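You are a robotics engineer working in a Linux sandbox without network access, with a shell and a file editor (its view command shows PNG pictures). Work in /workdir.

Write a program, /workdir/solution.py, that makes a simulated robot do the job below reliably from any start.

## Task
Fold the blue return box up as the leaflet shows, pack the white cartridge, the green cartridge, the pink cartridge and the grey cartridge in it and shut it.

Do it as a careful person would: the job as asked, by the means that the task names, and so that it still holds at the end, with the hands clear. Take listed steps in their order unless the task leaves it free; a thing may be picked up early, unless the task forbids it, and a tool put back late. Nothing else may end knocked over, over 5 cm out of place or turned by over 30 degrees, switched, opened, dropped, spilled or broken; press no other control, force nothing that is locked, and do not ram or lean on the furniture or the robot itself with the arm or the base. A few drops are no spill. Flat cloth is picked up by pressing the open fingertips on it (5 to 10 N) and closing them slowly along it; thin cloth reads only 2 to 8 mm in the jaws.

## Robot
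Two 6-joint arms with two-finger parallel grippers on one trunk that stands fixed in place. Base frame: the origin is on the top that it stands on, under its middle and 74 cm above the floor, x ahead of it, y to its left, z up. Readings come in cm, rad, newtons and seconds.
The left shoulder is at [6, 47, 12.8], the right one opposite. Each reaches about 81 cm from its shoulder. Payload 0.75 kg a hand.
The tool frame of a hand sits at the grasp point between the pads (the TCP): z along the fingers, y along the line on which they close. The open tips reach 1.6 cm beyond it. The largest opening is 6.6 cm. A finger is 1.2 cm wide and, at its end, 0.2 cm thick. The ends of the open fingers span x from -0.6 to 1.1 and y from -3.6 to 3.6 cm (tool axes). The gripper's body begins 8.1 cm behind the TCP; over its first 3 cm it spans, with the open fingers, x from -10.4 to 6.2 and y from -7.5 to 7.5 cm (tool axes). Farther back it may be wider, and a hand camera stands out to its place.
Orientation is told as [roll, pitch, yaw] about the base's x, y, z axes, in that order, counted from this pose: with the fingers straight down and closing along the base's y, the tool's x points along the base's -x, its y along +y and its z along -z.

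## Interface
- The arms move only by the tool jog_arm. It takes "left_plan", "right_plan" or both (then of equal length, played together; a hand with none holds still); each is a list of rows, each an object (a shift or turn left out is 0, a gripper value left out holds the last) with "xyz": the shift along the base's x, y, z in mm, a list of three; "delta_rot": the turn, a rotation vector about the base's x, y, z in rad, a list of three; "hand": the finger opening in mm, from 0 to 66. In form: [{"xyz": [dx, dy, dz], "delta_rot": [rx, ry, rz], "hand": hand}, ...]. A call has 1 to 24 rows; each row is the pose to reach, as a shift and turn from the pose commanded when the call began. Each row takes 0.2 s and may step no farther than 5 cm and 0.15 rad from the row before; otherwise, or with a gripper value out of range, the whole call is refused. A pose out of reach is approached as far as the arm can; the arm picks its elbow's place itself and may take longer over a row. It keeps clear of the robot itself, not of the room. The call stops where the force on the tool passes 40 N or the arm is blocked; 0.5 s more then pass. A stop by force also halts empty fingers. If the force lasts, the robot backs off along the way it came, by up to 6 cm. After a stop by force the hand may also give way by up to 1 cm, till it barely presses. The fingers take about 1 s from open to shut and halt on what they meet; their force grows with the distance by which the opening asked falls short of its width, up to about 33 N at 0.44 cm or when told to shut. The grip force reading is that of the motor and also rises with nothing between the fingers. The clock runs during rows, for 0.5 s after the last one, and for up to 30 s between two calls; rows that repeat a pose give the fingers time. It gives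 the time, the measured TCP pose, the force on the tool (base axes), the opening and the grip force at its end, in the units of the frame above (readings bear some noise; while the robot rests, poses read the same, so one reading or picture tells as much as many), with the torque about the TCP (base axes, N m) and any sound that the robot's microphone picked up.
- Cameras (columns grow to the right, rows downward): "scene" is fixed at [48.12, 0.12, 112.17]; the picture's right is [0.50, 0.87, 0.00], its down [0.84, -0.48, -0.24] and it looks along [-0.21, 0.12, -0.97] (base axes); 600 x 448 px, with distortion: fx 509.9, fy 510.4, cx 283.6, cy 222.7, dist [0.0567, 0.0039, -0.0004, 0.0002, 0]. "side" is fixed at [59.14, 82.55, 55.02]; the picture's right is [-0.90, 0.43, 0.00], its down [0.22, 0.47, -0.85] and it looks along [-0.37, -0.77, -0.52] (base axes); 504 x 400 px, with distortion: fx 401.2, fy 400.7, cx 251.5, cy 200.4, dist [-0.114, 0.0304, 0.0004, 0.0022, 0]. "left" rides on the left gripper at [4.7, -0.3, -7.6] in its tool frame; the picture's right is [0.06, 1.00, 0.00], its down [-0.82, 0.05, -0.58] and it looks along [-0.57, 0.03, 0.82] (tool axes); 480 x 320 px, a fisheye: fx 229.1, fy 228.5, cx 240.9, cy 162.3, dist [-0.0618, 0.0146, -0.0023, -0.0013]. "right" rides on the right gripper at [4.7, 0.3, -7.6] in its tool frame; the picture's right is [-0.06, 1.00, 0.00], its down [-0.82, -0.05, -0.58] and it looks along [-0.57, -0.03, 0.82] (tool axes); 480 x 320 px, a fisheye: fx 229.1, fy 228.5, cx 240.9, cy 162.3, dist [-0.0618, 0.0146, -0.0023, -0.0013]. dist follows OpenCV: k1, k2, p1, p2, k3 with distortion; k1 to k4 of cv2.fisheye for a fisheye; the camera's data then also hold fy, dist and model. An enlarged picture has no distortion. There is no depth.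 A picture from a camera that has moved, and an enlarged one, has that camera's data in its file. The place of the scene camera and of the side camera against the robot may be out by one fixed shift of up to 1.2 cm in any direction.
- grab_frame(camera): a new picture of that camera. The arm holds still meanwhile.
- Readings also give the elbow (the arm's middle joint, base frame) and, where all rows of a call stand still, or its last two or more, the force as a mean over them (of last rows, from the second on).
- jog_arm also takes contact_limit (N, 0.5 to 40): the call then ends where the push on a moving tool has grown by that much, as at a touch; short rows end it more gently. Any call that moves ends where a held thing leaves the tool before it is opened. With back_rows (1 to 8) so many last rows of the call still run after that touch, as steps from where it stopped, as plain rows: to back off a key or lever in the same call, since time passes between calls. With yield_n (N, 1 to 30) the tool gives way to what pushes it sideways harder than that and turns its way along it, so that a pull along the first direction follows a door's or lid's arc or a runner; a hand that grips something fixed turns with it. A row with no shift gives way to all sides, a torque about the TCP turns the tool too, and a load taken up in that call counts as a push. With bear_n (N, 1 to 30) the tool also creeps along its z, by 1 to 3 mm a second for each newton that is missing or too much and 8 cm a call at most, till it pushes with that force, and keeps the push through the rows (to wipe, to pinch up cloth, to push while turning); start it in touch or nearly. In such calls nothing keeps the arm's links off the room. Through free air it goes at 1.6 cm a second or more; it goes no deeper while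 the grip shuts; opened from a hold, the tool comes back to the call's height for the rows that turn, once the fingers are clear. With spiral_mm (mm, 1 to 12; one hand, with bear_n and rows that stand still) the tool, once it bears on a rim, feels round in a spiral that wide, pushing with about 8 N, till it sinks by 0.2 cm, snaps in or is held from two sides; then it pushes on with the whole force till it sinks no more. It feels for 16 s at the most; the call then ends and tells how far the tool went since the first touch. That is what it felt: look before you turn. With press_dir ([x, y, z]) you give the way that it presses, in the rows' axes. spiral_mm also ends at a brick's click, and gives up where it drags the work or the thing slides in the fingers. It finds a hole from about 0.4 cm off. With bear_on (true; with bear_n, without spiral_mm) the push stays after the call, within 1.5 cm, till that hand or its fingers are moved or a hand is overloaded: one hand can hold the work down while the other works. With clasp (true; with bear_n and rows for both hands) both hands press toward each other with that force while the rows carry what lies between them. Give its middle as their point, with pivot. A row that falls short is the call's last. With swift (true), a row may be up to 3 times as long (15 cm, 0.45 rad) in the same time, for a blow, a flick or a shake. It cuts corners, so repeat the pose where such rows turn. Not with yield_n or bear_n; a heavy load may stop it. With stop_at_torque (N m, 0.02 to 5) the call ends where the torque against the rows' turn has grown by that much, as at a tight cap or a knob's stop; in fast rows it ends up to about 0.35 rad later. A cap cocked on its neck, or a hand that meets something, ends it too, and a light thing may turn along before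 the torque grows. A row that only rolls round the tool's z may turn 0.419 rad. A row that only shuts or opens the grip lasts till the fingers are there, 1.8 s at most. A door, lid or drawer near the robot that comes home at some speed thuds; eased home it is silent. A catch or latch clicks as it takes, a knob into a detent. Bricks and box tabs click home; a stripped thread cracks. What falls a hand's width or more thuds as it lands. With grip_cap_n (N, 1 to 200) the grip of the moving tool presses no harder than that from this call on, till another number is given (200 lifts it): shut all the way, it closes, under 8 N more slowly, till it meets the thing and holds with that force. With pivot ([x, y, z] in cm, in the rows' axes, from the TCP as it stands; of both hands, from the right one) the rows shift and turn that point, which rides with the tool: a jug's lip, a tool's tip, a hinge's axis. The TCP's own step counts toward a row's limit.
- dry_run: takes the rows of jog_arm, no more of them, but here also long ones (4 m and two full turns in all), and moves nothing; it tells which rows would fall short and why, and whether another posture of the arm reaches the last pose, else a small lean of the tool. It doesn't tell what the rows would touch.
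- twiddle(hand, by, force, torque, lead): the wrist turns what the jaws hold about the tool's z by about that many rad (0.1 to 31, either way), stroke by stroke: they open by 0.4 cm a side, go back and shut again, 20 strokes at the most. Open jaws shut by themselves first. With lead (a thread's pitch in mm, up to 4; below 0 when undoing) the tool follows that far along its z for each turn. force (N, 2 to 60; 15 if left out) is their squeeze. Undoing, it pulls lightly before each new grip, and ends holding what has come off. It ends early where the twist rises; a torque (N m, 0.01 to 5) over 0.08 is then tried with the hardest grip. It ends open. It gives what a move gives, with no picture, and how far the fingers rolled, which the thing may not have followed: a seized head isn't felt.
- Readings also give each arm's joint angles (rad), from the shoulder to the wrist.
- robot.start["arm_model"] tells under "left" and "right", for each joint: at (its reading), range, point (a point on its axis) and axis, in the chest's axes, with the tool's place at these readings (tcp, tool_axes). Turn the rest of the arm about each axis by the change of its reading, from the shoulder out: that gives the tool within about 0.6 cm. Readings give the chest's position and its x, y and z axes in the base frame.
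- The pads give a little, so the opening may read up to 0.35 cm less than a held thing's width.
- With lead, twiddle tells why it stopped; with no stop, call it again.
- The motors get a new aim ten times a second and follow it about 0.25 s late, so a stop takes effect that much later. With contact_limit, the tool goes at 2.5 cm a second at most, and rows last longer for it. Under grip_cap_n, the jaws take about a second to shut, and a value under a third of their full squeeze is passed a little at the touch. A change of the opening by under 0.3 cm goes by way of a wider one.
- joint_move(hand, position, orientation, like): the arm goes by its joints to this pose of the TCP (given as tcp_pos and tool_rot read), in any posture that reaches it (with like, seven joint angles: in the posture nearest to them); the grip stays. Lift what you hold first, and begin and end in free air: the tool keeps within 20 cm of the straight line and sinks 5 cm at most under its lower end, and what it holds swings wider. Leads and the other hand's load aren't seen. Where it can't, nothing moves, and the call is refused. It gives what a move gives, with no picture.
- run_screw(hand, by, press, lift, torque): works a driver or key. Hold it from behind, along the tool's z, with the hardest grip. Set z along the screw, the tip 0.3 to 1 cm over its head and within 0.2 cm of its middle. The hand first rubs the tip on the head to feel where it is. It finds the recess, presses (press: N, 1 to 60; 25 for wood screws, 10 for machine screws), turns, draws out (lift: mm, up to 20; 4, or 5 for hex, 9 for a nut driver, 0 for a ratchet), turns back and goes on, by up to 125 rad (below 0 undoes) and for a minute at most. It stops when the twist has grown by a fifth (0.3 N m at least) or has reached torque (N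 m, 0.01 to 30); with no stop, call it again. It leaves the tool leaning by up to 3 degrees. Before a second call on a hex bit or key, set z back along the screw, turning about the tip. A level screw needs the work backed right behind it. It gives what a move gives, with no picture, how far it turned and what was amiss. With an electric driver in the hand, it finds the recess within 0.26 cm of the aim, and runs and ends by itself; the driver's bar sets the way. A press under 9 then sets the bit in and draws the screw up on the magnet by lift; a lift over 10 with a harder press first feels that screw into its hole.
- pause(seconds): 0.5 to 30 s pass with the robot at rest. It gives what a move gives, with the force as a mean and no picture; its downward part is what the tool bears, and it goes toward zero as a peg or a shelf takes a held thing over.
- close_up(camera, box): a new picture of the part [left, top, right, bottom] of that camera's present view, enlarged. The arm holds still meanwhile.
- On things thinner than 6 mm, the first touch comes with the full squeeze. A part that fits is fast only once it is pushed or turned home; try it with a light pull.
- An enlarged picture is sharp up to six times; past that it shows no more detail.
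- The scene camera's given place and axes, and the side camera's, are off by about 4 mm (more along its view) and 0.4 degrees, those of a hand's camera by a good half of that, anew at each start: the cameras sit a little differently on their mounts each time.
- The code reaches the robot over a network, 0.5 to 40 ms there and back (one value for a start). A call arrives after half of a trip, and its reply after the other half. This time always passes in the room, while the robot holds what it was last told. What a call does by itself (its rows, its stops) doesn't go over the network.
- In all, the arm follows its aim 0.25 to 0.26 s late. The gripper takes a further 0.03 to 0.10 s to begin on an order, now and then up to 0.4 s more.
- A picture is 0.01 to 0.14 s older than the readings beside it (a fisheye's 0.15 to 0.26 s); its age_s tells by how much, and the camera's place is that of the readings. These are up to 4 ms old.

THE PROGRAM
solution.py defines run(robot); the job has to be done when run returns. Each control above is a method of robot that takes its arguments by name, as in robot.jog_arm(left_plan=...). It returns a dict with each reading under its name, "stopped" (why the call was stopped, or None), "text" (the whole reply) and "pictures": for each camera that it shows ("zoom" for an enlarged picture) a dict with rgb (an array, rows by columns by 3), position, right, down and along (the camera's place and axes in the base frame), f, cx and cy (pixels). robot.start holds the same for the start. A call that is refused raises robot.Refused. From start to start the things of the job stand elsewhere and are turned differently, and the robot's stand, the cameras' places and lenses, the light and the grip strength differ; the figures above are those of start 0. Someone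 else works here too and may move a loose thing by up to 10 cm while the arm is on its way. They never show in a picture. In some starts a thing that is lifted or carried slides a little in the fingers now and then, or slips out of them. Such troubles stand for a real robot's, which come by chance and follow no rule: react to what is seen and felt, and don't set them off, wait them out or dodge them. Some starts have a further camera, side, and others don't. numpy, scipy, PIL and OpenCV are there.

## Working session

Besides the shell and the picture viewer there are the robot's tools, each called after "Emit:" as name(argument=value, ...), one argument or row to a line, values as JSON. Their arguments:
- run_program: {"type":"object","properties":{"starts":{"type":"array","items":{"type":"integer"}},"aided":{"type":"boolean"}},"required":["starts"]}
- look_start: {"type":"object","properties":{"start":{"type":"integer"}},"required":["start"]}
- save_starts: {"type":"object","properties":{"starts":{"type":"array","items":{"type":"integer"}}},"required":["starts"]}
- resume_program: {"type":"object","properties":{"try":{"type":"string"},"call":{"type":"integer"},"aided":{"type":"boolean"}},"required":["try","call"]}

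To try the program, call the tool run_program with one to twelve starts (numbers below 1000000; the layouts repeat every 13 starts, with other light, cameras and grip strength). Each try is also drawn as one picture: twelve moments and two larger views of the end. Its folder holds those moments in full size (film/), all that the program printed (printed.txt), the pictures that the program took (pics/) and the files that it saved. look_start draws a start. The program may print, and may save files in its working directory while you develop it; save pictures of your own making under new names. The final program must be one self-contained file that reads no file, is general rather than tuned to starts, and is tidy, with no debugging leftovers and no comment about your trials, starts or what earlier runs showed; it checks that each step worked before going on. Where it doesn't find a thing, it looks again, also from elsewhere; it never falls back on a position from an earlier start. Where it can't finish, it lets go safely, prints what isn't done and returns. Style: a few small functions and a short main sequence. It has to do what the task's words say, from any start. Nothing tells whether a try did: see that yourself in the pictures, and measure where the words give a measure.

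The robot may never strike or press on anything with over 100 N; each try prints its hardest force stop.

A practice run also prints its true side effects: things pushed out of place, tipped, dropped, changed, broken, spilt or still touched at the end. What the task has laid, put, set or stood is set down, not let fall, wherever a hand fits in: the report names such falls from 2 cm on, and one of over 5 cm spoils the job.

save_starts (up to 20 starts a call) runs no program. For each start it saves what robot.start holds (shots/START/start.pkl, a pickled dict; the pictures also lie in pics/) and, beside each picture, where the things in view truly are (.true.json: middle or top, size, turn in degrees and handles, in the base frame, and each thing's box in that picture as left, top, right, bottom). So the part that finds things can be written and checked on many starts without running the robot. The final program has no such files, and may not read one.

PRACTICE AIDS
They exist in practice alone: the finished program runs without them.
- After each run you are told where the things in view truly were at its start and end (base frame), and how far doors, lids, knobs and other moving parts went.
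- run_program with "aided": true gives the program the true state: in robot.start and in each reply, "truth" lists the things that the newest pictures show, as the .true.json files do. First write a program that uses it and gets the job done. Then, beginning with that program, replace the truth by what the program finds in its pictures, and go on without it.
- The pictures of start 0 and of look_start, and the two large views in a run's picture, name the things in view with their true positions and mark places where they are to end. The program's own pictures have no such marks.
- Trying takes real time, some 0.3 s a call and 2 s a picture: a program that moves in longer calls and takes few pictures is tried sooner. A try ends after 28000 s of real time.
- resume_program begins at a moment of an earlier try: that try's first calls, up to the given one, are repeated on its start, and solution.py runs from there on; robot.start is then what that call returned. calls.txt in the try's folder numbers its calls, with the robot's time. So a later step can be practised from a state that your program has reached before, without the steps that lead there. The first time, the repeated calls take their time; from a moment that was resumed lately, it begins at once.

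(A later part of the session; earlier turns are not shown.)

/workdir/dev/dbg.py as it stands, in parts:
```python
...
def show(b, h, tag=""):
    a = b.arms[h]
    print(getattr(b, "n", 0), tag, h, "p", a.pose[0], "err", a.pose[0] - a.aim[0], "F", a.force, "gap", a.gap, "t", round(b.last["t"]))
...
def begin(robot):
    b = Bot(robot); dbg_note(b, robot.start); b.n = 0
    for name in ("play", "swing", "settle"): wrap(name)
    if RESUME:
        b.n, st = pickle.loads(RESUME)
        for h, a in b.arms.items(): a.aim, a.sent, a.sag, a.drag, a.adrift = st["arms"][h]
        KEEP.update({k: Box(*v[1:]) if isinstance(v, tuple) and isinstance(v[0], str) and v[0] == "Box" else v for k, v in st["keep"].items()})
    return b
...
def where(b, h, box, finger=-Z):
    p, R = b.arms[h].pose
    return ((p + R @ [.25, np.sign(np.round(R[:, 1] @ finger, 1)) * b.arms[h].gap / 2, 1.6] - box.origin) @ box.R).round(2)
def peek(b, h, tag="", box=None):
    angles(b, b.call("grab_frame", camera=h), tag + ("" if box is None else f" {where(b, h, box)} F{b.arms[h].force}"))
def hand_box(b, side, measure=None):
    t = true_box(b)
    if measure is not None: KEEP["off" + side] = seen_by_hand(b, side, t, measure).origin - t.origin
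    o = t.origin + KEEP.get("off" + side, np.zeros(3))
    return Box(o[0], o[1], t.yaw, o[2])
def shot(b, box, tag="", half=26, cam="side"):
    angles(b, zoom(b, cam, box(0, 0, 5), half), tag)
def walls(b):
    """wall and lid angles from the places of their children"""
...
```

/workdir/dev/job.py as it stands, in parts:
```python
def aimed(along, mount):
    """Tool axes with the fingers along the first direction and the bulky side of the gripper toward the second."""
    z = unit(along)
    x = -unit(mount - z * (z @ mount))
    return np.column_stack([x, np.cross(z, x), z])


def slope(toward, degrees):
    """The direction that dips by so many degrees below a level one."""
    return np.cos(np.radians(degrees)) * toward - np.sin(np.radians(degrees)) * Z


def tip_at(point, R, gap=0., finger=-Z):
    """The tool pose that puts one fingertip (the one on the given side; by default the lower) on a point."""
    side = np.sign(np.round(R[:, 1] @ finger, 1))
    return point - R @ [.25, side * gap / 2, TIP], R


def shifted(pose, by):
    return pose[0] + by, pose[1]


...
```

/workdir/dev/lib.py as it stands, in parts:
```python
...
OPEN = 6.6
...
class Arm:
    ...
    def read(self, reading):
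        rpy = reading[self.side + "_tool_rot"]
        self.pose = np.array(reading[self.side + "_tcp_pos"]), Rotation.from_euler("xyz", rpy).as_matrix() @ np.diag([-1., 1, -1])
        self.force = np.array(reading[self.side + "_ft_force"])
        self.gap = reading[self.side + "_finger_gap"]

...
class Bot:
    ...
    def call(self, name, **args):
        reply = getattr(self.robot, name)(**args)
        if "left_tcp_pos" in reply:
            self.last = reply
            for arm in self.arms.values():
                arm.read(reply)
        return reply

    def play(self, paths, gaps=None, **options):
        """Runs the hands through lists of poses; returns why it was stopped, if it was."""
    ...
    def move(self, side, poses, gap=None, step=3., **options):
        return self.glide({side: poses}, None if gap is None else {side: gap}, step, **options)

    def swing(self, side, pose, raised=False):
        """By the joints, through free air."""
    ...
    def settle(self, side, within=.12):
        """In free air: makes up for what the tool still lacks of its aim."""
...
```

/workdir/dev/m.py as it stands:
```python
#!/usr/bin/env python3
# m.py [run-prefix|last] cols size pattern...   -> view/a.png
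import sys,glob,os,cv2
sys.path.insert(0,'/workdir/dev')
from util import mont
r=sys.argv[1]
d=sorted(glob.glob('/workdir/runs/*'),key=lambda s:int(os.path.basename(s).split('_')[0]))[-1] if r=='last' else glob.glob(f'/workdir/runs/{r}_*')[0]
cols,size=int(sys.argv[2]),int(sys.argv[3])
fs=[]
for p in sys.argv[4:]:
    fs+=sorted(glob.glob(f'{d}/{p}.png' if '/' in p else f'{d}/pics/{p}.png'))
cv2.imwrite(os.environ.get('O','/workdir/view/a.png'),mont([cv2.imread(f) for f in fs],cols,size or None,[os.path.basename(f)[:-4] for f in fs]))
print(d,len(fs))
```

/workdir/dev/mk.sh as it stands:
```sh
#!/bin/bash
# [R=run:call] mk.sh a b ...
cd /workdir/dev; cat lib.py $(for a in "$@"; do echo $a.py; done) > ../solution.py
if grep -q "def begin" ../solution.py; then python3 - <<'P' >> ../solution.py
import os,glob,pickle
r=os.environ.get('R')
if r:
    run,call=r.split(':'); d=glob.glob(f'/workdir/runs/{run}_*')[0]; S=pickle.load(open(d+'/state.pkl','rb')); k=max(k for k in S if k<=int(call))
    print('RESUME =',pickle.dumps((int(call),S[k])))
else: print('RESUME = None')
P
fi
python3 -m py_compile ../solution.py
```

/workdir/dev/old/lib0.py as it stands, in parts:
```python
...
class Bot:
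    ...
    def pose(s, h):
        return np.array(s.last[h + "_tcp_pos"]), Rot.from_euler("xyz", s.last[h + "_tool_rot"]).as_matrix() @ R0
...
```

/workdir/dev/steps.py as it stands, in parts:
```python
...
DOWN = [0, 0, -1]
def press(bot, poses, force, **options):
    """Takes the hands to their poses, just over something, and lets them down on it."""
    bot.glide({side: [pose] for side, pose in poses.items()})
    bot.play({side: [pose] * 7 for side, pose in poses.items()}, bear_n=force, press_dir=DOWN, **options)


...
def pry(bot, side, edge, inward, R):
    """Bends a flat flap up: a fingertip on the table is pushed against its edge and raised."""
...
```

Emit:
resume_program(
  try="runs/028_start0",
  call=90,
  aided=true,
)

```text
start 0: the program ran to its end; ended at 110 s after 14 calls; force stops 0; side effects: filter box left inner is still touched; picture: runs/029_start0/film.png
truly, at the start (base frame, cm): blue return box middle [26.3, -10.1, 0.2], turned 69.0 degrees; white cartridge middle [33.4, 44.7, 1.5], turned 168.0 degrees; blue return box inside top [26.0, -9.9, 0.3], turned 69.0 degrees; green cartridge middle [31.7, 38.2, 1.5], turned 162.0 degrees; pink cartridge middle [30.0, 31.8, 1.5], turned 168.0 degrees; grey cartridge middle [28.3, 25.3, 1.5], turned 162.0 degrees; blue return box left front ear middle [30.5, -26.1, 0.2], turned to -0.0 degrees (shut 90.0, open 0.0); small filter tray middle [30.8, 35.0, 0.6], turned 165.0 degrees; blue return box left inner wall middle [18.9, -29.6, 0.2], turned to 0.0 degrees (shut 90.0, open 0.0); blue return box left wall top middle [20.1, -26.4, 0.2], turned to 0.0 degrees (shut 90.0, open 0.0); blue return box left outer wall middle [21.3, -23.2, 0.2], turned to 0.0 degrees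 (shut 90.0, open 0.0); blue return box front wall middle [35.5, -13.6, 0.2], turned to 0.0 degrees (shut 90.0, open 0.0); blue return box left back ear middle [12.5, -19.2, 0.2], turned to 0.0 degrees (shut 90.0, open 0.0); blue return box right inner wall middle [33.8, 9.5, 0.2], turned to 0.0 degrees (shut 90.0, open 0.0)
truly, at the end (base frame, cm): blue return box middle [27.7, -16.4, 0.2], turned 85.0 degrees; white cartridge middle [33.4, 44.7, 1.5], turned 168.0 degrees; blue return box inside top [27.3, -16.4, 0.3], turned 85.0 degrees; green cartridge middle [31.7, 38.2, 1.5], turned 162.0 degrees; pink cartridge middle [30.0, 31.8, 1.5], turned 168.0 degrees; grey cartridge middle [28.3, 25.3, 1.5], turned 162.0 degrees; blue return box left inner wall middle [26.0, -37.3, 0.2], turned to 0.2 degrees (shut 90.0, open 0.0); blue return box left wall top middle [26.3, -33.9, 0.2], turned to -0.2 degrees (shut 90.0, open 0.0); blue return box left outer wall middle [26.6, -30.4, 0.2], turned to -0.0 degrees (shut 90.0, open 0.0); blue return box left front ear middle [34.2, -30.4, 3.1], turned to -9.8 degrees (shut 90.0, open 0.0); blue return box left back ear middle [18.7, -29.2, 2.9], turned to -6.9 degrees (shut 90.0, open 0.0); blue return box right front ear middle [35.7, -3.6, 3.2], turned to 3.2 degrees (shut 90.0, open 0.0); blue return box right inner wall middle [29.4, 4.4, 0.3], turned to 0.1 degrees (shut 90.0, open 0.0); blue return box right wall top middle [29.2, 1.0, 0.2], turned to 0.3 degrees (shut 90.0, open 0.0); blue return box right outer wall middle [28.9, -2.5, 0.2], turned to 0.7 degrees (shut 90.0, open 0.0); blue return box left lid wing middle [15.4, -27.5, 12.2], turned to 0.2 degrees (shut 90.0, open 0.0)
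truly, parts that move: blue return box left front ear turns from 90 (shut) to 0 (open) degrees: -0 at the start, -27 to 1.9 on the way, -9.8 at the end; blue return box left inner wall turns from 90 (shut) to 0 (open) degrees: 0 at the start, 0 to 2.8 on the way, 0.2 at the end; blue return box left wall top turns from 90 (shut) to 0 (open) degrees: 0 at the start, -0.4 to 1.7 on the way, -0.2 at the end; blue return box left outer wall turns from 90 (shut) to 0 (open) degrees: 0 at the start, -5.9 to 2 on the way, -0 at the end; blue return box front wall turns from 90 (shut) to 0 (open) degrees: 0 at the start, 0 to 101.7 on the way, 82.7 at the end; blue return box left back ear turns from 90 (shut) to 0 (open) degrees: 0 at the start, -19.5 to 0.7 on the way, -6.9 at the end; blue return box right inner wall turns from 90 (shut) to 0 (open) degrees: 0 at the start, 0 to 0.1 on the way, 0.1 at the end; blue return box right wall top turns from 90 (shut) to 0 (open) degrees: 0 at the start, 0 to 0.3 on the way, 0.3 at the end
92 WALLS fe+=-27@124 fe-=-19@129 be+=2@71 be-=-7@66 [27.5, -16.5, 0.2] 86.0 0
dict_keys(['box', 'white cartridge', 'inside', 'green cartridge', 'pink cartridge', 'grey cartridge', 'right front ear', 'left inner wall', 'left wall top', 'right outer wall', 'right wall top', 'left outer wall', 'left front ear', 'right inner wall', 'right back ear', 'left back ear'])
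95 WALLS fe+=-26@124 fe-=-24@124 be+=2@72 be-=-7@66 [27.5, -16.5, 0.2] 86.0 0
95  left p [31.66 -4.21  3.38] err [0.9  0.01 2.11] F [-1.7  8.3 16.7] gap 0.59 t 102
98 WALLS fe+=-26@123 fe-=-27@124 be+=2@74 be-=-7@65 [27.6, -16.6, 0.2] 86.0 0
98  left p [31.79 -4.33  3.33] err [ 1.03 -0.11  3.06] F [-3.7 13.7 23.4] gap 0.59 t 103
99  fe+=-26 o-=-1 fe-=-27 be+=2 be-=-7 [([27.6, -16.6, 0.2], 86.0, 0)]
104 WALLS fe-=-10@70 be-=-7@66 fe+=3@86 left lid wing=0@69 [27.7, -16.4, 0.2] 85.0 0
```

```bash
cd /workdir/dev
cat >> steps.py <<'E'


def push_ears(bot, side, box, end):
    """Sweeps both ears of one end inward, past square, with the shut fingers."""
    R = aimed(slope(-end * box.U, 38), Z)
    for wall in (-1, 1):
        way = [(19, 10.5, 4), (14.3, 10.3, 3.3), (14, 6, 3.3), (12, 4, 3.5), (9.5, 4, 3.5), (7.5, 5, 3.5), (9, 3.5, 4), (19, 2, 5)]
        bot.move(side, [tip_at(box(end * u, wall * v, z), R) for u, v, z in way], gap=0, step=1.5)


def wall_pose(box, end, u, z, dip, gap=0.):
    """The pose for working on an end wall, by the place of the upper fingertip."""
    R = aimed(slope(-end * box.U, dip), -box.V)
    return tip_at(box(end * u, -.5, z), R, gap, Z - end * box.U)


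def follow(bot, side, keys, pose, rows=4):
    """Runs through poses given by key values, the last of which is the opening."""
    keys = np.array(keys, float)
    values = np.concatenate([np.linspace(a, b, rows + 1)[1:] for a, b in zip(keys, keys[1:])])
    return bot.play({side: [pose(*value) for value in values]}, {side: values[:, -1]})
E
cat > e21.py <<'E'
def run(robot):
    b = bot = begin(robot); arm = b.arms[L]; box = hand_box(b, L); U, V = box.U, box.V
    R = aimed(slope(-U, 38), Z)
    b.move(L, [tip_at(box(20, -10, 7), R)], gap=0); b.settle(L)
    push_ears(b, L, box, 1); shot(b, box, "ears"); walls(b)
    b.move(L, [tip_at(box(24, 0, 14), R)])
    b.move(Rt, [shifted(b.arms[Rt].aim, 10 * Z)])
    H = aimed(slope(U, 65), -U)
    b.move(Rt, [tip_at(box(-3, -1.5, 10), H), tip_at(box(-3, -1.5, 3), H)]); b.settle(Rt, .2)
    press(b, {Rt: tip_at(box(-3, -1.5, 1), H)}, 6, bear_on=True); show(b, Rt)
    box = hand_box(b, L); U, V = box.U, box.V
    R = aimed(slope(-U, 33), -V)
    b.swing(L, tip_at(box(25, 0, 12), R, OPEN))
    b.move(L, [tip_at(box(25, 0, 3), R, OPEN)], gap=OPEN); b.settle(L)
    pry(b, L, box(24.05, 0, 0), -U, R); peek(b, L, "pried", box)
    W = lambda *a: wall_pose(box, 1, *a)
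    b.move(L, [W(19, 6, 33), W(16, 8, 35)], step=1); shot(b, box, "up1")
    b.move(L, [W(12, 9.3, 38), W(9.5, 9, 40)], step=1); shot(b, box, "up2")
    b.move(L, [W(16, 8.5, 40), W(24, 8, 40)], step=2); shot(b, box, "off")
    b.move(Rt, [shifted(b.arms[Rt].aim, 7 * U)], step=.7, bear_n=5, press_dir=DOWN, bear_on=True); walls(b)
E
R=028:95 ./mk.sh model job steps dbg e21
```

```text
(no output)
```

Emit:
resume_program(
  try="runs/028_start0",
  call=95,
  aided=true,
)

```text
start 0: the program ran to its end; ended at 161 s after 39 calls; force stops 0; side effects: filter box is still touched; picture: runs/030_start0/film.png
truly, at the start (base frame, cm): blue return box middle [26.3, -10.1, 0.2], turned 69.0 degrees; white cartridge middle [33.4, 44.7, 1.5], turned 168.0 degrees; blue return box inside top [26.0, -9.9, 0.3], turned 69.0 degrees; green cartridge middle [31.7, 38.2, 1.5], turned 162.0 degrees; pink cartridge middle [30.0, 31.8, 1.5], turned 168.0 degrees; grey cartridge middle [28.3, 25.3, 1.5], turned 162.0 degrees; blue return box left front ear middle [30.5, -26.1, 0.2], turned to -0.0 degrees (shut 90.0, open 0.0); small filter tray middle [30.8, 35.0, 0.6], turned 165.0 degrees; blue return box left inner wall middle [18.9, -29.6, 0.2], turned to 0.0 degrees (shut 90.0, open 0.0); blue return box left wall top middle [20.1, -26.4, 0.2], turned to 0.0 degrees (shut 90.0, open 0.0); blue return box left outer wall middle [21.3, -23.2, 0.2], turned to 0.0 degrees (shut 90.0, open 0.0); blue return box front wall middle [35.5, -13.6, 0.2], turned to 0.0 degrees (shut 90.0, open 0.0); blue return box left back ear middle [12.5, -19.2, 0.2], turned to 0.0 degrees (shut 90.0, open 0.0); blue return box right inner wall middle [33.8, 9.5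, 0.2], turned to 0.0 degrees (shut 90.0, open 0.0)
truly, at the end (base frame, cm): blue return box middle [28.0, -10.9, 0.2], turned 88.0 degrees; white cartridge middle [33.4, 44.7, 1.5], turned 168.0 degrees; blue return box inside top [27.6, -10.9, 0.3], turned 88.0 degrees; green cartridge middle [31.7, 38.2, 1.5], turned 162.0 degrees; pink cartridge middle [30.0, 31.8, 1.5], turned 168.0 degrees; grey cartridge middle [28.3, 25.3, 1.5], turned 162.0 degrees; blue return box right inner wall middle [28.8, 9.4, 2.1], turned to 38.5 degrees (shut 90.0, open 0.0); blue return box front wall middle [35.7, -11.2, 3.1], turned to 70.6 degrees (shut 90.0, open 0.0); blue return box right wall top middle [28.7, 6.6, 0.2], turned to -0.9 degrees (shut 90.0, open 0.0); blue return box back wall middle [20.1, -10.6, 3.1], turned to 66.7 degrees (shut 90.0, open 0.0); blue return box right front ear middle [33.5, 0.5, 3.9], turned to 68.3 degrees (shut 90.0, open 0.0); blue return box right outer wall middle [28.5, 3.1, 0.2], turned to 0.1 degrees (shut 90.0, open 0.0); blue return box right back ear middle [23.1, 1.1, 4.0], turned to 65.4 degrees (shut 90.0, open 0.0); blue return box left outer wall middle [27.4, -24.9, 0.2], turned to 0.0 degrees (shut 90.0, open 0.0); blue return box left front ear middle [35.4, -24.6, 2.9], turned to -6.8 degrees (shut 90.0, open 0.0); blue return box left back ear middle [19.3, -24.0, 2.8], turned to -6.9 degrees (shut 90.0, open 0.0)
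truly, parts that move: blue return box left front ear turns from 90 (shut) to 0 (open) degrees: -0 at the start, -18.3 to -0 on the way, -6.8 at the end; blue return box left inner wall turns from 90 (shut) to 0 (open) degrees: 0 at the start, 0 to 3.2 on the way, 0.1 at the end; blue return box left wall top turns from 90 (shut) to 0 (open) degrees: 0 at the start, -0.3 to 1.9 on the way, -0.1 at the end; blue return box left outer wall turns from 90 (shut) to 0 (open) degrees: 0 at the start, -6.7 to 0.1 on the way, 0 at the end; blue return box front wall turns from 90 (shut) to 0 (open) degrees: 0 at the start, 0 to 90.5 on the way, 70.6 at the end; blue return box left back ear turns from 90 (shut) to 0 (open) degrees: 0 at the start, -6.9 to 0 on the way, -6.9 at the end; blue return box right inner wall turns from 90 (shut) to 0 (open) degrees: 0 at the start, 0 to 73.8 on the way, 38.5 at the end; blue return box right front ear turns from 90 (shut) to 0 (open) degrees: -26.5 at the start, -26.5 to 68.9 on the way, 68.3 at the end
96  fe-=-7 be-=-7 fe+=3 [([27.4, -16.4, 0.2], 86.0, 0)]
106 ears be+=66 fe-=-7 fe+=69 be-=-7 [([27.3, -16.4, 0.2], 87.0, 0)]
108 WALLS be+=66@115 fe-=-7@65 fe+=69@114 be-=-7@64 [27.3, -16.4, 0.2] 87.0 0
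115  right p [ 28.59 -20.51   2.17] err [0. 0. 0.] F [-0.1  0.6  7.4] gap 0.0 t 136
116  F=71 B=72 fe-=-7 be-=-7 fe+=69 lid=-6 [([27.3, -16.3, 0.2], 86.0, 0)]
125 pried [20.57 -0.53  5.26] F[ 1.1  9.  -3.6] i+=35 F=71 t+=14 B=71 fe-=-7 fe+=68 be+=66 be-=-7 [([27.4, -17.7, 0.2], 86.0, 0)]
127 up1 i+=74 F=71 t+=12 o+=8 fe+=68 B=71 be+=66 fe-=-7 be-=-7 [([27.4, -17.7, 0.2], 86.0, 0)]
129 up2 fe+=68 F=71 be+=66 B=71 t+=-1 i+=40 right lid wing=1 fe-=-7 [([27.4, -17.6, 0.2], 86.0, 0)]
131 off F=71 i+=40 B=71 t+=-1 fe-=-7 be-=-7 fe+=68 [([27.4, -17.6, 0.2], 86.0, 0)]
134 WALLS i+=38 F=71@70 B=67@67 fe+=68@112 be+=65@109 fe-=-7@66 be-=-7@59 [28.0, -10.9, 0.2] 88.0 0
```

```bash
cd /workdir; ls runs/030_start0/pics | grep zoom.png | tail -4 | tr '\n' ' '; dev/m.py last 2 600 $(ls runs/030_start0/pics | grep zoom.png | tail -4 | sed 's/.png//')
```

```text
128_zoom.png 152_zoom.png 154_zoom.png 156_zoom.png /workdir/runs/030_start0 4
```

View /workdir/view/a.png

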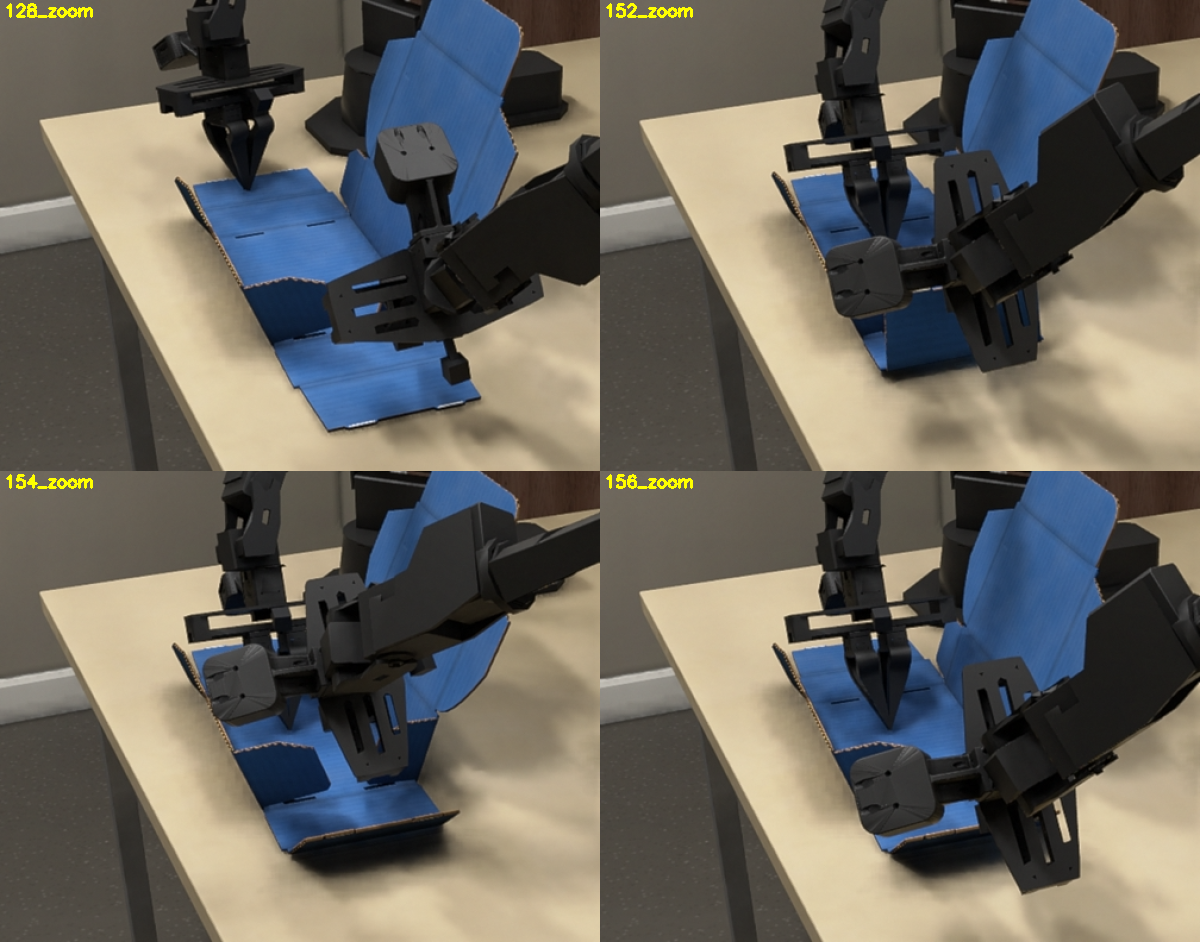

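```bash
cd /workdir/dev
python3 - <<'P'
s=open('steps.py').read()
a=s.index('def wall_pose('); b=s.index('def follow(')
s=s[:a]+'''def wall_pose(box, end, u, z, dip, gap):
    """The pose for working on an end wall, by the place of the outer fingertip."""
    R = aimed(slope(-end * box.U, dip), -box.V)
    return tip_at(box(end * u, -.5, z), R, gap, end * box.U - Z)


'''+s[b:]
open('steps.py','w').write(s)
P
cat > e22.py <<'E'
def run(robot):
    b = bot = begin(robot); arm = b.arms[L]; box = hand_box(b, L); U, V = box.U, box.V
    W = lambda *a: wall_pose(box, 1, *a)
    b.move(L, [W(26, 5, 38, 6.6)], gap=6.6); b.move(L, [W(24, 1.5, 38, 6.6)]); b.settle(L)
    follow(b, L, [(24, 1.5, 38, 6.6), (21, .9, 38, 6.6), (19, .9, 38, 6.6)], W); shot(b, box, "under")
    arc = lambda a: (10.8 + 8.2 * np.cos(np.radians(a)), .15 + 8.2 * np.sin(np.radians(a)), 38, 6.6)
    follow(b, L, [arc(5), arc(30), arc(55)], W); shot(b, box, "55")
    follow(b, L, [arc(55), arc(78), arc(100)], W); shot(b, box, "100")
    follow(b, L, [arc(100), arc(70), (23, 4, 35, 6.6), (25, 3.5, 35, 5.5)], W); b.settle(L); shot(b, box, "off")
    box = hand_box(b, L)
    follow(b, L, [(25, 3.5, 35, 5.5), (20, 3.5, 35, 5.5), (15, 3.5, 35, 5.5)], W); shot(b, box, "15")
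    follow(b, L, [(15, 3.5, 35, 5.5), (11.5, 3.7, 35, 5.5)], W); shot(b, box, "11.5")
    follow(b, L, [(11.5, 3.7, 35, 5.5), (11.4, 3.7, 55, 4.6), (11.3, 3.3, 75, 3.2)], W); shot(b, box, "75")
    follow(b, L, [(11.3, 3.3, 75, 3.2), (11.2, 2.5, 90, 2.2)], W); shot(b, box, "90"); walls(b); show(b, L)
E
R=030:134 ./mk.sh model job steps dbg e22; cat > z.sh <<'E'
#!/bin/bash
# z.sh N cols size : montage of last N zoom pictures of the last run
cd /workdir; d=$(ls -d runs/* | tail -1); dev/m.py last $2 $3 $(ls $d/pics | grep "${4:-zoom}.png" | tail -$1 | sed 's/.png//')
E
chmod +x z.sh
```

```text
(no output)
```

Emit:
resume_program(
  try="runs/030_start0",
  call=134,
  aided=true,
)

```text
start 0: the program ran to its end; ended at 185 s after 27 calls; force stops 1, the hardest at 40 N; side effects: filter box is still touched; filter box right inner is still touched; picture: runs/031_start0/film.png
truly, at the start (base frame, cm): blue return box middle [26.3, -10.1, 0.2], turned 69.0 degrees; white cartridge middle [33.4, 44.7, 1.5], turned 168.0 degrees; blue return box inside top [26.0, -9.9, 0.3], turned 69.0 degrees; green cartridge middle [31.7, 38.2, 1.5], turned 162.0 degrees; pink cartridge middle [30.0, 31.8, 1.5], turned 168.0 degrees; grey cartridge middle [28.3, 25.3, 1.5], turned 162.0 degrees; blue return box left front ear middle [30.5, -26.1, 0.2], turned to -0.0 degrees (shut 90.0, open 0.0); small filter tray middle [30.8, 35.0, 0.6], turned 165.0 degrees; blue return box left inner wall middle [18.9, -29.6, 0.2], turned to 0.0 degrees (shut 90.0, open 0.0); blue return box left wall top middle [20.1, -26.4, 0.2], turned to 0.0 degrees (shut 90.0, open 0.0); blue return box left outer wall middle [21.3, -23.2, 0.2], turned to 0.0 degrees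 (shut 90.0, open 0.0); blue return box front wall middle [35.5, -13.6, 0.2], turned to 0.0 degrees (shut 90.0, open 0.0); blue return box left back ear middle [12.5, -19.2, 0.2], turned to 0.0 degrees (shut 90.0, open 0.0); blue return box right inner wall middle [33.8, 9.5, 0.2], turned to 0.0 degrees (shut 90.0, open 0.0)
truly, at the end (base frame, cm): blue return box middle [28.2, -10.6, 0.2], turned 88.0 degrees; white cartridge middle [33.4, 44.7, 1.5], turned 168.0 degrees; blue return box inside top [27.8, -10.6, 0.3], turned 88.0 degrees; green cartridge middle [31.7, 38.2, 1.5], turned 162.0 degrees; pink cartridge middle [30.0, 31.8, 1.5], turned 168.0 degrees; grey cartridge middle [28.3, 25.3, 1.5], turned 162.0 degrees; blue return box right wall top middle [28.6, -1.1, 6.7], turned to 10.6 degrees (shut 90.0, open 0.0); blue return box right inner wall middle [28.4, -4.3, 7.1], turned to 66.2 degrees (shut 90.0, open 0.0); blue return box right outer wall middle [28.6, -0.4, 3.3], turned to 100.4 degrees (shut 90.0, open 0.0); blue return box right front ear middle [34.1, -1.8, 4.0], turned to 118.6 degrees (shut 90.0, open 0.0); blue return box front wall middle [36.1, -11.0, 3.0], turned to 64.7 degrees (shut 90.0, open 0.0); blue return box right back ear middle [23.0, -1.4, 4.0], turned to 119.4 degrees (shut 90.0, open 0.0); blue return box back wall middle [20.2, -10.3, 3.0], turned to 65.5 degrees (shut 90.0, open 0.0); blue return box left outer wall middle [27.6, -24.6, 0.2], turned to 0.0 degrees (shut 90.0, open 0.0); blue return box left front ear middle [35.8, -24.4, 2.7], turned to -6.8 degrees (shut 90.0, open 0.0); blue return box left back ear middle [19.4, -23.7, 2.8], turned to -6.9 degrees (shut 90.0, open 0.0)
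truly, parts that move: blue return box left front ear turns from 90 (shut) to 0 (open) degrees: -0 at the start, -6.9 to -0 on the way, -6.8 at the end; blue return box left inner wall turns from 90 (shut) to 0 (open) degrees: 0 at the start, 0 to 0.3 on the way, 0.1 at the end; blue return box left wall top turns from 90 (shut) to 0 (open) degrees: 0 at the start, -0.2 to 0 on the way, -0.1 at the end; blue return box left outer wall turns from 90 (shut) to 0 (open) degrees: 0 at the start, 0 to 0.1 on the way, 0 at the end; blue return box front wall turns from 90 (shut) to 0 (open) degrees: 0 at the start, 0 to 70.6 on the way, 64.7 at the end; blue return box left back ear turns from 90 (shut) to 0 (open) degrees: 0 at the start, -6.9 to 0 on the way, -6.9 at the end; blue return box right inner wall turns from 90 (shut) to 0 (open) degrees: 0 at the start, 0 to 77.8 on the way, 66.2 at the end; blue return box right front ear turns from 90 (shut) to 0 (open) degrees: 3.3 at the start, 3.2 to 125 on the way, 118.6 at the end
135  i+=38 F=71 t+=-1 B=67 fe+=68 be+=65 fe-=-7 be-=-7 [([28.0, -10.9, 0.2], 88.0, 0)]
141 under i+=38 t+=-1 F=71 fe+=68 be+=65 B=67 fe-=-7 be-=-7 [([28.1, -10.7, 0.2], 88.0, 0)]
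143 55 i+=50 t+=5 F=70 o+=50 fe+=71 be+=68 B=65 fe-=-7 right lid wing=1 [([28.1, -10.7, 0.2], 88.0, 0)]
145 100 i+=52 t+=6 F=70 o+=97 fe+=111 be+=107 B=64 fe-=-7 right lid wing=1 [([28.1, -10.7, 0.2], 88.0, 0)]
150 off i+=30 F=69 t+=-1 B=64 o+=34 fe-=-7 fe+=69 be+=66 be-=-7 [([28.1, -10.6, 0.2], 88.0, 0)]
151  i+=30 F=69 t+=-1 B=64 o+=34 fe-=-7 fe+=69 be+=66 be-=-7 [([28.1, -10.6, 0.2], 88.0, 0)]
153 15 t+=9 o+=70 i+=78 fe+=81 be+=79 F=68 B=63 fe-=-7 be-=-7 [([28.1, -10.6, 0.2], 88.0, 0)]
155 11.5 t+=8 o+=97 i+=66 fe+=108 be+=107 F=69 B=64 fe-=-7 be-=-7 [([28.1, -10.6, 0.2], 88.0, 0)]
157 75 t+=13 i+=63 o+=102 fe+=125 F=65 be+=120 B=66 fe-=-7 right lid wing=1 [([28.1, -10.6, 0.2], 88.0, 0)]
STOP 158 stopped in row 2 (left hand): the force on the tool passed its limit at 40 N (the readings are from after the stop); the commanded pose is now the measured one
159 90 t+=11 i+=66 o+=101 fe+=120 F=65 be+=121 B=66 fe-=-7 be-=-7 [([28.2, -10.6, 0.2], 88.0, 0)]
161 WALLS t+=11 i+=66 o+=100 fe+=119@105 F=65@66 be+=120@106 B=66@65 fe-=-7@61 be-=-7@58 [28.2, -10.6, 0.2] 88.0 0
161  left p [29.53 -1.24  8.24] err [0. 0. 0.] F [ 6.2 -8.   3.8] gap 3.38 t 185
```

```bash
/workdir/dev/z.sh 8 4 320
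```

```text
/workdir/runs/031_start0 8
```

View /workdir/view/a.png

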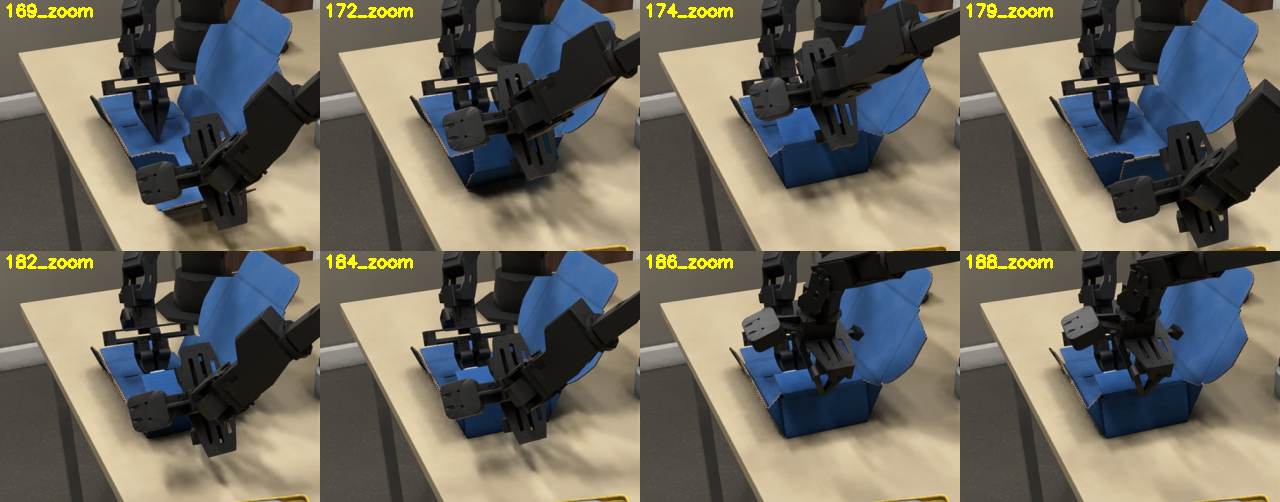

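```bash
cd /workdir/dev
cat > e23.py <<'E'
def run(robot):
    b = bot = begin(robot); arm = b.arms[L]; box = hand_box(b, L); U, V = box.U, box.V
    R = aimed(slope(-U, 55) + .25 * V, Z)
    T = lambda a, r=5.3: tip_at(box(7, -6.65 - r * np.cos(np.radians(a)), .15 + r * np.sin(np.radians(a))), R)
    b.move(L, [tip_at(box(18, -13, 9), R), tip_at(box(7, -13, 7), R), T(45)], gap=0); b.settle(L)
    def cycle(force, wait):
        b.move(L, [T(a) for a in (70, 90, 110, 130, 145)], step=1.5)
        b.play({L: [arm.aim] * 10}, bear_n=force, press_dir=[-.3, 0, -.95]); print(where(b, L, box), arm.force); walls(b)
        if wait: b.call("pause", seconds=wait); print(where(b, L, box), arm.force)
        b.move(L, [T(a) for a in (130, 110, 90, 70, 45)], step=1.); b.settle(L); walls(b)
    cycle(4, 0); cycle(4, 20); cycle(15, 0); cycle(28, 0)
    b.call("pause", seconds=20); walls(b)
E
R=028:95 ./mk.sh model job steps dbg e23
```

```text
(no output)
```

Emit:
resume_program(
  try="runs/028_start0",
  call=95,
  aided=true,
)

```text
start 0: the program ran to its end; ended at 203 s after 50 calls; force stops 0; side effects: filter box left inner is still touched; picture: runs/032_start0/film.png
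truly, at the start (base frame, cm): blue return box middle [26.3, -10.1, 0.2], turned 69.0 degrees; white cartridge middle [33.4, 44.7, 1.5], turned 168.0 degrees; blue return box inside top [26.0, -9.9, 0.3], turned 69.0 degrees; green cartridge middle [31.7, 38.2, 1.5], turned 162.0 degrees; pink cartridge middle [30.0, 31.8, 1.5], turned 168.0 degrees; grey cartridge middle [28.3, 25.3, 1.5], turned 162.0 degrees; blue return box left front ear middle [30.5, -26.1, 0.2], turned to -0.0 degrees (shut 90.0, open 0.0); small filter tray middle [30.8, 35.0, 0.6], turned 165.0 degrees; blue return box left inner wall middle [18.9, -29.6, 0.2], turned to 0.0 degrees (shut 90.0, open 0.0); blue return box left wall top middle [20.1, -26.4, 0.2], turned to 0.0 degrees (shut 90.0, open 0.0); blue return box left outer wall middle [21.3, -23.2, 0.2], turned to 0.0 degrees (shut 90.0, open 0.0); blue return box front wall middle [35.5, -13.6, 0.2], turned to 0.0 degrees (shut 90.0, open 0.0); blue return box left back ear middle [12.5, -19.2, 0.2], turned to 0.0 degrees (shut 90.0, open 0.0); blue return box right inner wall middle [33.8, 9.5, 0.2], turned to 0.0 degrees (shut 90.0, open 0.0)
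truly, at the end (base frame, cm): blue return box middle [22.9, -16.9, 0.2], turned 98.0 degrees; white cartridge middle [33.4, 44.7, 1.5], turned 168.0 degrees; blue return box inside top [22.5, -17.0, 0.3], turned 98.0 degrees; green cartridge middle [31.7, 38.2, 1.5], turned 162.0 degrees; pink cartridge middle [30.0, 31.8, 1.5], turned 168.0 degrees; grey cartridge middle [28.3, 25.3, 1.5], turned 162.0 degrees; blue return box left inner wall middle [26.0, -37.6, 0.2], turned to 0.3 degrees (shut 90.0, open 0.0); blue return box left wall top middle [25.5, -34.2, 0.2], turned to -0.3 degrees (shut 90.0, open 0.0); blue return box left outer wall middle [25.0, -30.8, 0.2], turned to -0.0 degrees (shut 90.0, open 0.0); blue return box left front ear middle [32.4, -29.1, 3.1], turned to -6.8 degrees (shut 90.0, open 0.0); blue return box front wall middle [30.1, -15.9, 3.2], turned to 79.0 degrees (shut 90.0, open 0.0); blue return box left back ear middle [17.0, -31.4, 2.9], turned to -6.8 degrees (shut 90.0, open 0.0); blue return box right front ear middle [28.0, -2.5, 3.2], turned to 2.9 degrees (shut 90.0, open 0.0); blue return box left lid wing middle [13.1, -30.6, 12.0], turned to 0.2 degrees (shut 90.0, open 0.0); blue return box right outer wall middle [20.9, -3.1, 0.2], turned to 0.0 degrees (shut 90.0, open 0.0); blue return box right wall top middle [20.4, 0.4, 0.2], turned to 0.2 degrees (shut 90.0, open 0.0)
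truly, parts that move: blue return box left front ear turns from 90 (shut) to 0 (open) degrees: -0 at the start, -6.9 to -0 on the way, -6.8 at the end; blue return box left inner wall turns from 90 (shut) to 0 (open) degrees: 0 at the start, 0 to 0.3 on the way, 0.3 at the end; blue return box left wall top turns from 90 (shut) to 0 (open) degrees: 0 at the start, -0.3 to 0 on the way, -0.3 at the end; blue return box left outer wall turns from 90 (shut) to 0 (open) degrees: 0 at the start, 0 to 0 on the way, -0 at the end; blue return box front wall turns from 90 (shut) to 0 (open) degrees: 0 at the start, 0 to 103.7 on the way, 79 at the end; blue return box left back ear turns from 90 (shut) to 0 (open) degrees: 0 at the start, -6.9 to 0 on the way, -6.8 at the end; blue return box right inner wall turns from 90 (shut) to 0 (open) degrees: 0 at the start, 0 to 0 on the way, -0 at the end; blue return box right front ear turns from 90 (shut) to 0 (open) degrees: 3.3 at the start, 2.9 to 3.3 on the way, 2.9 at the end
96  fe-=-7 be-=-7 fe+=3 [([27.4, -16.4, 0.2], 86.0, 0)]
  ! 97 left hand out of reach, approached as far as the arm can: row 11 (row 11: joint 2 at its end (1 is at the shoulder); short by 0.5 cm and 0.0 rad)
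[ 7.22 -2.18  0.71] [12.6 -8.4  9. ]
101 WALLS fe+=3@105 F=99@99 fe-=-7@92 be-=-7@65 [23.7, -16.8, 0.2] 96.0 0
108 WALLS fe-=-7@74 F=79@79 be-=-7@62 fe+=3@80 left lid wing=0@67 [23.6, -16.8, 0.2] 97.0 0
[ 6.97 -1.57  1.57] [ 10.4 -12.3   0.7]
112 WALLS fe+=3@104 F=99@99 fe-=-7@91 be-=-7@66 [23.3, -16.9, 0.2] 97.0 0
[ 6.95 -1.38  1.53] [ 3.9 -2.5 -0.4]
120 WALLS fe-=-7@72 F=79@79 be-=-7@63 fe+=3@82 left lid wing=0@67 [23.1, -16.9, 0.2] 98.0 0
[ 6.76 -1.49  0.73] [ 9.7 -2.7 13.6]
124 WALLS fe+=3@104 F=100@101 fe-=-7@93 be-=-7@63 [23.1, -16.9, 0.2] 98.0 0
131 WALLS fe-=-7@72 F=79@80 be-=-7@63 fe+=3@82 left lid wing=0@67 [23.1, -16.9, 0.2] 98.0 0
[ 6.87 -1.26  0.72] [10.  -5.5 10.4]
135 WALLS fe+=3@104 F=100@99 fe-=-7@91 be-=-7@66 [22.9, -16.9, 0.2] 98.0 0
142 WALLS fe-=-7@70 F=79@79 be-=-7@66 fe+=3@82 left lid wing=0@67 [22.9, -16.9, 0.2] 98.0 0
145 WALLS fe-=-7@70 F=79@79 be-=-7@66 fe+=3@82 left lid wing=0@67 [22.9, -16.9, 0.2] 98.0 0
```

```bash
cd /workdir/dev
cat > e24.py <<'E'
def run(robot):
    b = bot = begin(robot); arm = b.arms[L]; box = hand_box(b, L); U, V = box.U, box.V
    b.move(Rt, [shifted(b.arms[Rt].aim, 10 * Z)])
    H = aimed(slope(U, 50), Z)
    b.swing(Rt, tip_at(box(-6, 1, 12), H))
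    b.move(Rt, [tip_at(box(-4, 1, 4), H)]); b.settle(Rt, .2)
    press(b, {Rt: tip_at(box(-4, 1, 1), H)}, 12, bear_on=True); show(b, Rt)
    R = aimed(slope(-U, 55) + .2 * V, Z)
    T = lambda a, r=5: tip_at(box(7, -6.65 - r * np.cos(np.radians(a)), .15 + r * np.sin(np.radians(a))), R)
    b.move(L, [tip_at(box(18, -12, 10), R), tip_at(box(7, -12, 8), R), T(50)], gap=0); b.settle(L)
    def cycle(force, wait):
        b.move(L, [T(a) for a in (70, 90, 110, 130, 143)], step=1.)
        b.play({L: [arm.aim] * 10}, bear_n=force, press_dir=[-.2, 0, -.97]); print(force, where(b, L, box), arm.force); walls(b); shot(b, box)
        if wait: b.call("pause", seconds=wait); print(where(b, L, box), arm.force)
        b.move(L, [T(a) for a in (130, 110, 90, 70, 50)], step=1.); b.settle(L); walls(b)
    cycle(4, 15); cycle(15, 0); cycle(25, 0)
E
R=028:95 ./mk.sh model job steps dbg e24
```

```text
(no output)
```

Emit:
resume_program(
  try="runs/028_start0",
  call=95,
  aided=true,
)

```text
start 0: the program ran to its end; ended at 168 s after 40 calls; force stops 1, the hardest at 40 N; side effects: filter box is still touched; filter box front is still touched; picture: runs/033_start0/film.png
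truly, at the start (base frame, cm): blue return box middle [26.3, -10.1, 0.2], turned 69.0 degrees; white cartridge middle [33.4, 44.7, 1.5], turned 168.0 degrees; blue return box inside top [26.0, -9.9, 0.3], turned 69.0 degrees; green cartridge middle [31.7, 38.2, 1.5], turned 162.0 degrees; pink cartridge middle [30.0, 31.8, 1.5], turned 168.0 degrees; grey cartridge middle [28.3, 25.3, 1.5], turned 162.0 degrees; blue return box left front ear middle [30.5, -26.1, 0.2], turned to -0.0 degrees (shut 90.0, open 0.0); small filter tray middle [30.8, 35.0, 0.6], turned 165.0 degrees; blue return box left inner wall middle [18.9, -29.6, 0.2], turned to 0.0 degrees (shut 90.0, open 0.0); blue return box left wall top middle [20.1, -26.4, 0.2], turned to 0.0 degrees (shut 90.0, open 0.0); blue return box left outer wall middle [21.3, -23.2, 0.2], turned to 0.0 degrees (shut 90.0, open 0.0); blue return box front wall middle [35.5, -13.6, 0.2], turned to 0.0 degrees (shut 90.0, open 0.0); blue return box left back ear middle [12.5, -19.2, 0.2], turned to 0.0 degrees (shut 90.0, open 0.0); blue return box right inner wall middle [33.8, 9.5, 0.2], turned to 0.0 degrees (shut 90.0, open 0.0)
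truly, at the end (base frame, cm): blue return box middle [27.1, -16.1, 0.2], turned 89.0 degrees; white cartridge middle [33.4, 44.7, 1.5], turned 168.0 degrees; blue return box inside top [26.7, -16.1, 0.3], turned 89.0 degrees; green cartridge middle [31.7, 38.2, 1.5], turned 162.0 degrees; pink cartridge middle [30.0, 31.8, 1.5], turned 168.0 degrees; grey cartridge middle [28.3, 25.3, 1.5], turned 162.0 degrees; blue return box right front ear middle [34.1, -2.7, 3.2], turned to -3.4 degrees (shut 90.0, open 0.0); blue return box front wall middle [33.6, -16.2, 3.3], turned to 91.9 degrees (shut 90.0, open 0.0); blue return box back wall middle [19.3, -15.9, 3.1], turned to 68.3 degrees (shut 90.0, open 0.0); blue return box left outer wall middle [26.7, -30.1, 0.2], turned to 0.1 degrees (shut 90.0, open 0.0); blue return box left back ear middle [18.7, -29.3, 2.8], turned to -6.9 degrees (shut 90.0, open 0.0); blue return box right outer wall middle [27.4, -2.1, 0.2], turned to 0.1 degrees (shut 90.0, open 0.0); blue return box left front ear middle [33.8, -29.7, 3.2], turned to -10.3 degrees (shut 90.0, open 0.0); blue return box left wall top middle [26.7, -33.5, 0.2], turned to -0.1 degrees (shut 90.0, open 0.0); blue return box right wall top middle [27.5, 1.4, 0.2], turned to 0.3 degrees (shut 90.0, open 0.0); blue return box lid middle [15.1, -15.8, 11.8], turned to -5.7 degrees (shut 90.0, open 0.0)
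truly, parts that move: blue return box left front ear turns from 90 (shut) to 0 (open) degrees: -0 at the start, -25.6 to -0 on the way, -10.3 at the end; blue return box left inner wall turns from 90 (shut) to 0 (open) degrees: 0 at the start, 0 to 0.2 on the way, 0.1 at the end; blue return box left wall top turns from 90 (shut) to 0 (open) degrees: 0 at the start, -0.2 to 0 on the way, -0.1 at the end; blue return box left outer wall turns from 90 (shut) to 0 (open) degrees: 0 at the start, 0 to 0.1 on the way, 0.1 at the end; blue return box front wall turns from 90 (shut) to 0 (open) degrees: 0 at the start, 0 to 146.2 on the way, 91.9 at the end; blue return box left back ear turns from 90 (shut) to 0 (open) degrees: 0 at the start, -6.9 to 0 on the way, -6.9 at the end; blue return box right inner wall turns from 90 (shut) to 0 (open) degrees: 0 at the start, 0 to 0 on the way, -0 at the end; blue return box right front ear turns from 90 (shut) to 0 (open) degrees: 3.3 at the start, -26.6 to 3.3 on the way, -3.4 at the end
96  fe-=-7 be-=-7 fe+=3 [([27.4, -16.4, 0.2], 86.0, 0)]
101  right p [ 26.19 -21.07   2.55] err [0. 0. 0.] F [-0.4  0.1 16.5] gap 0.0 t 118
  ! 102 left hand out of reach, approached as far as the arm can: row 12 (row 12: the arm is stretched; short by 1.3 cm and 0.0 rad)
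4 [ 7.88 -4.58  2.46] [17.4 -8.9  7.1]
106 WALLS fe+=-8@131 B=69@69 F=138@139 be-=-7@61 fe-=-9@130 be+=2@70 [27.2, -16.1, 0.2] 88.0 0
108  fe+=-8 B=69 F=138 be-=-7 fe-=-9 be+=2 [([27.2, -16.1, 0.2], 88.0, 0)]
[ 7.88 -4.52  2.47] [11.6 -0.2  5.5]
116 WALLS fe+=-3@75 B=68@67 F=79@80 be-=-7@59 fe-=-7@75 lid=-6@65 [27.1, -16.1, 0.2] 89.0 0
15 [ 6.65 -3.    3.19] [12.6 -6.6 14.8]
120 WALLS fe+=-23@124 F=145@144 B=68@67 be-=-7@59 fe-=-21@126 be+=1@71 [27.1, -16.1, 0.2] 89.0 0
121  fe+=-23 F=145 B=68 be-=-7 fe-=-22 be+=1 [([27.1, -16.1, 0.2], 89.0, 0)]
127 WALLS fe+=-3@78 B=68@69 F=82@84 be-=-7@59 fe-=-8@77 lid=-6@65 [27.1, -16.1, 0.2] 89.0 0
25 [ 6.61 -3.31  2.87] [11.8 -4.4 20.2]
131 WALLS fe+=-26@121 F=146@147 B=68@69 be-=-7@60 fe-=-25@125 be+=1@71 [27.1, -16.1, 0.2] 89.0 0
132  fe+=-27 F=146 B=68 fe-=-26 be-=-7 be+=1 [([27.1, -16.1, 0.2], 89.0, 0)]
STOP 133 stopped in row 10 (left hand): the force on the tool passed its limit at 40 N (the readings are from after the stop); the commanded pose is now the measured one
135 WALLS fe+=-3@88 F=92@93 B=68@69 be-=-7@60 fe-=-10@85 lid=-6@65 [27.1, -16.1, 0.2] 89.0 0
```

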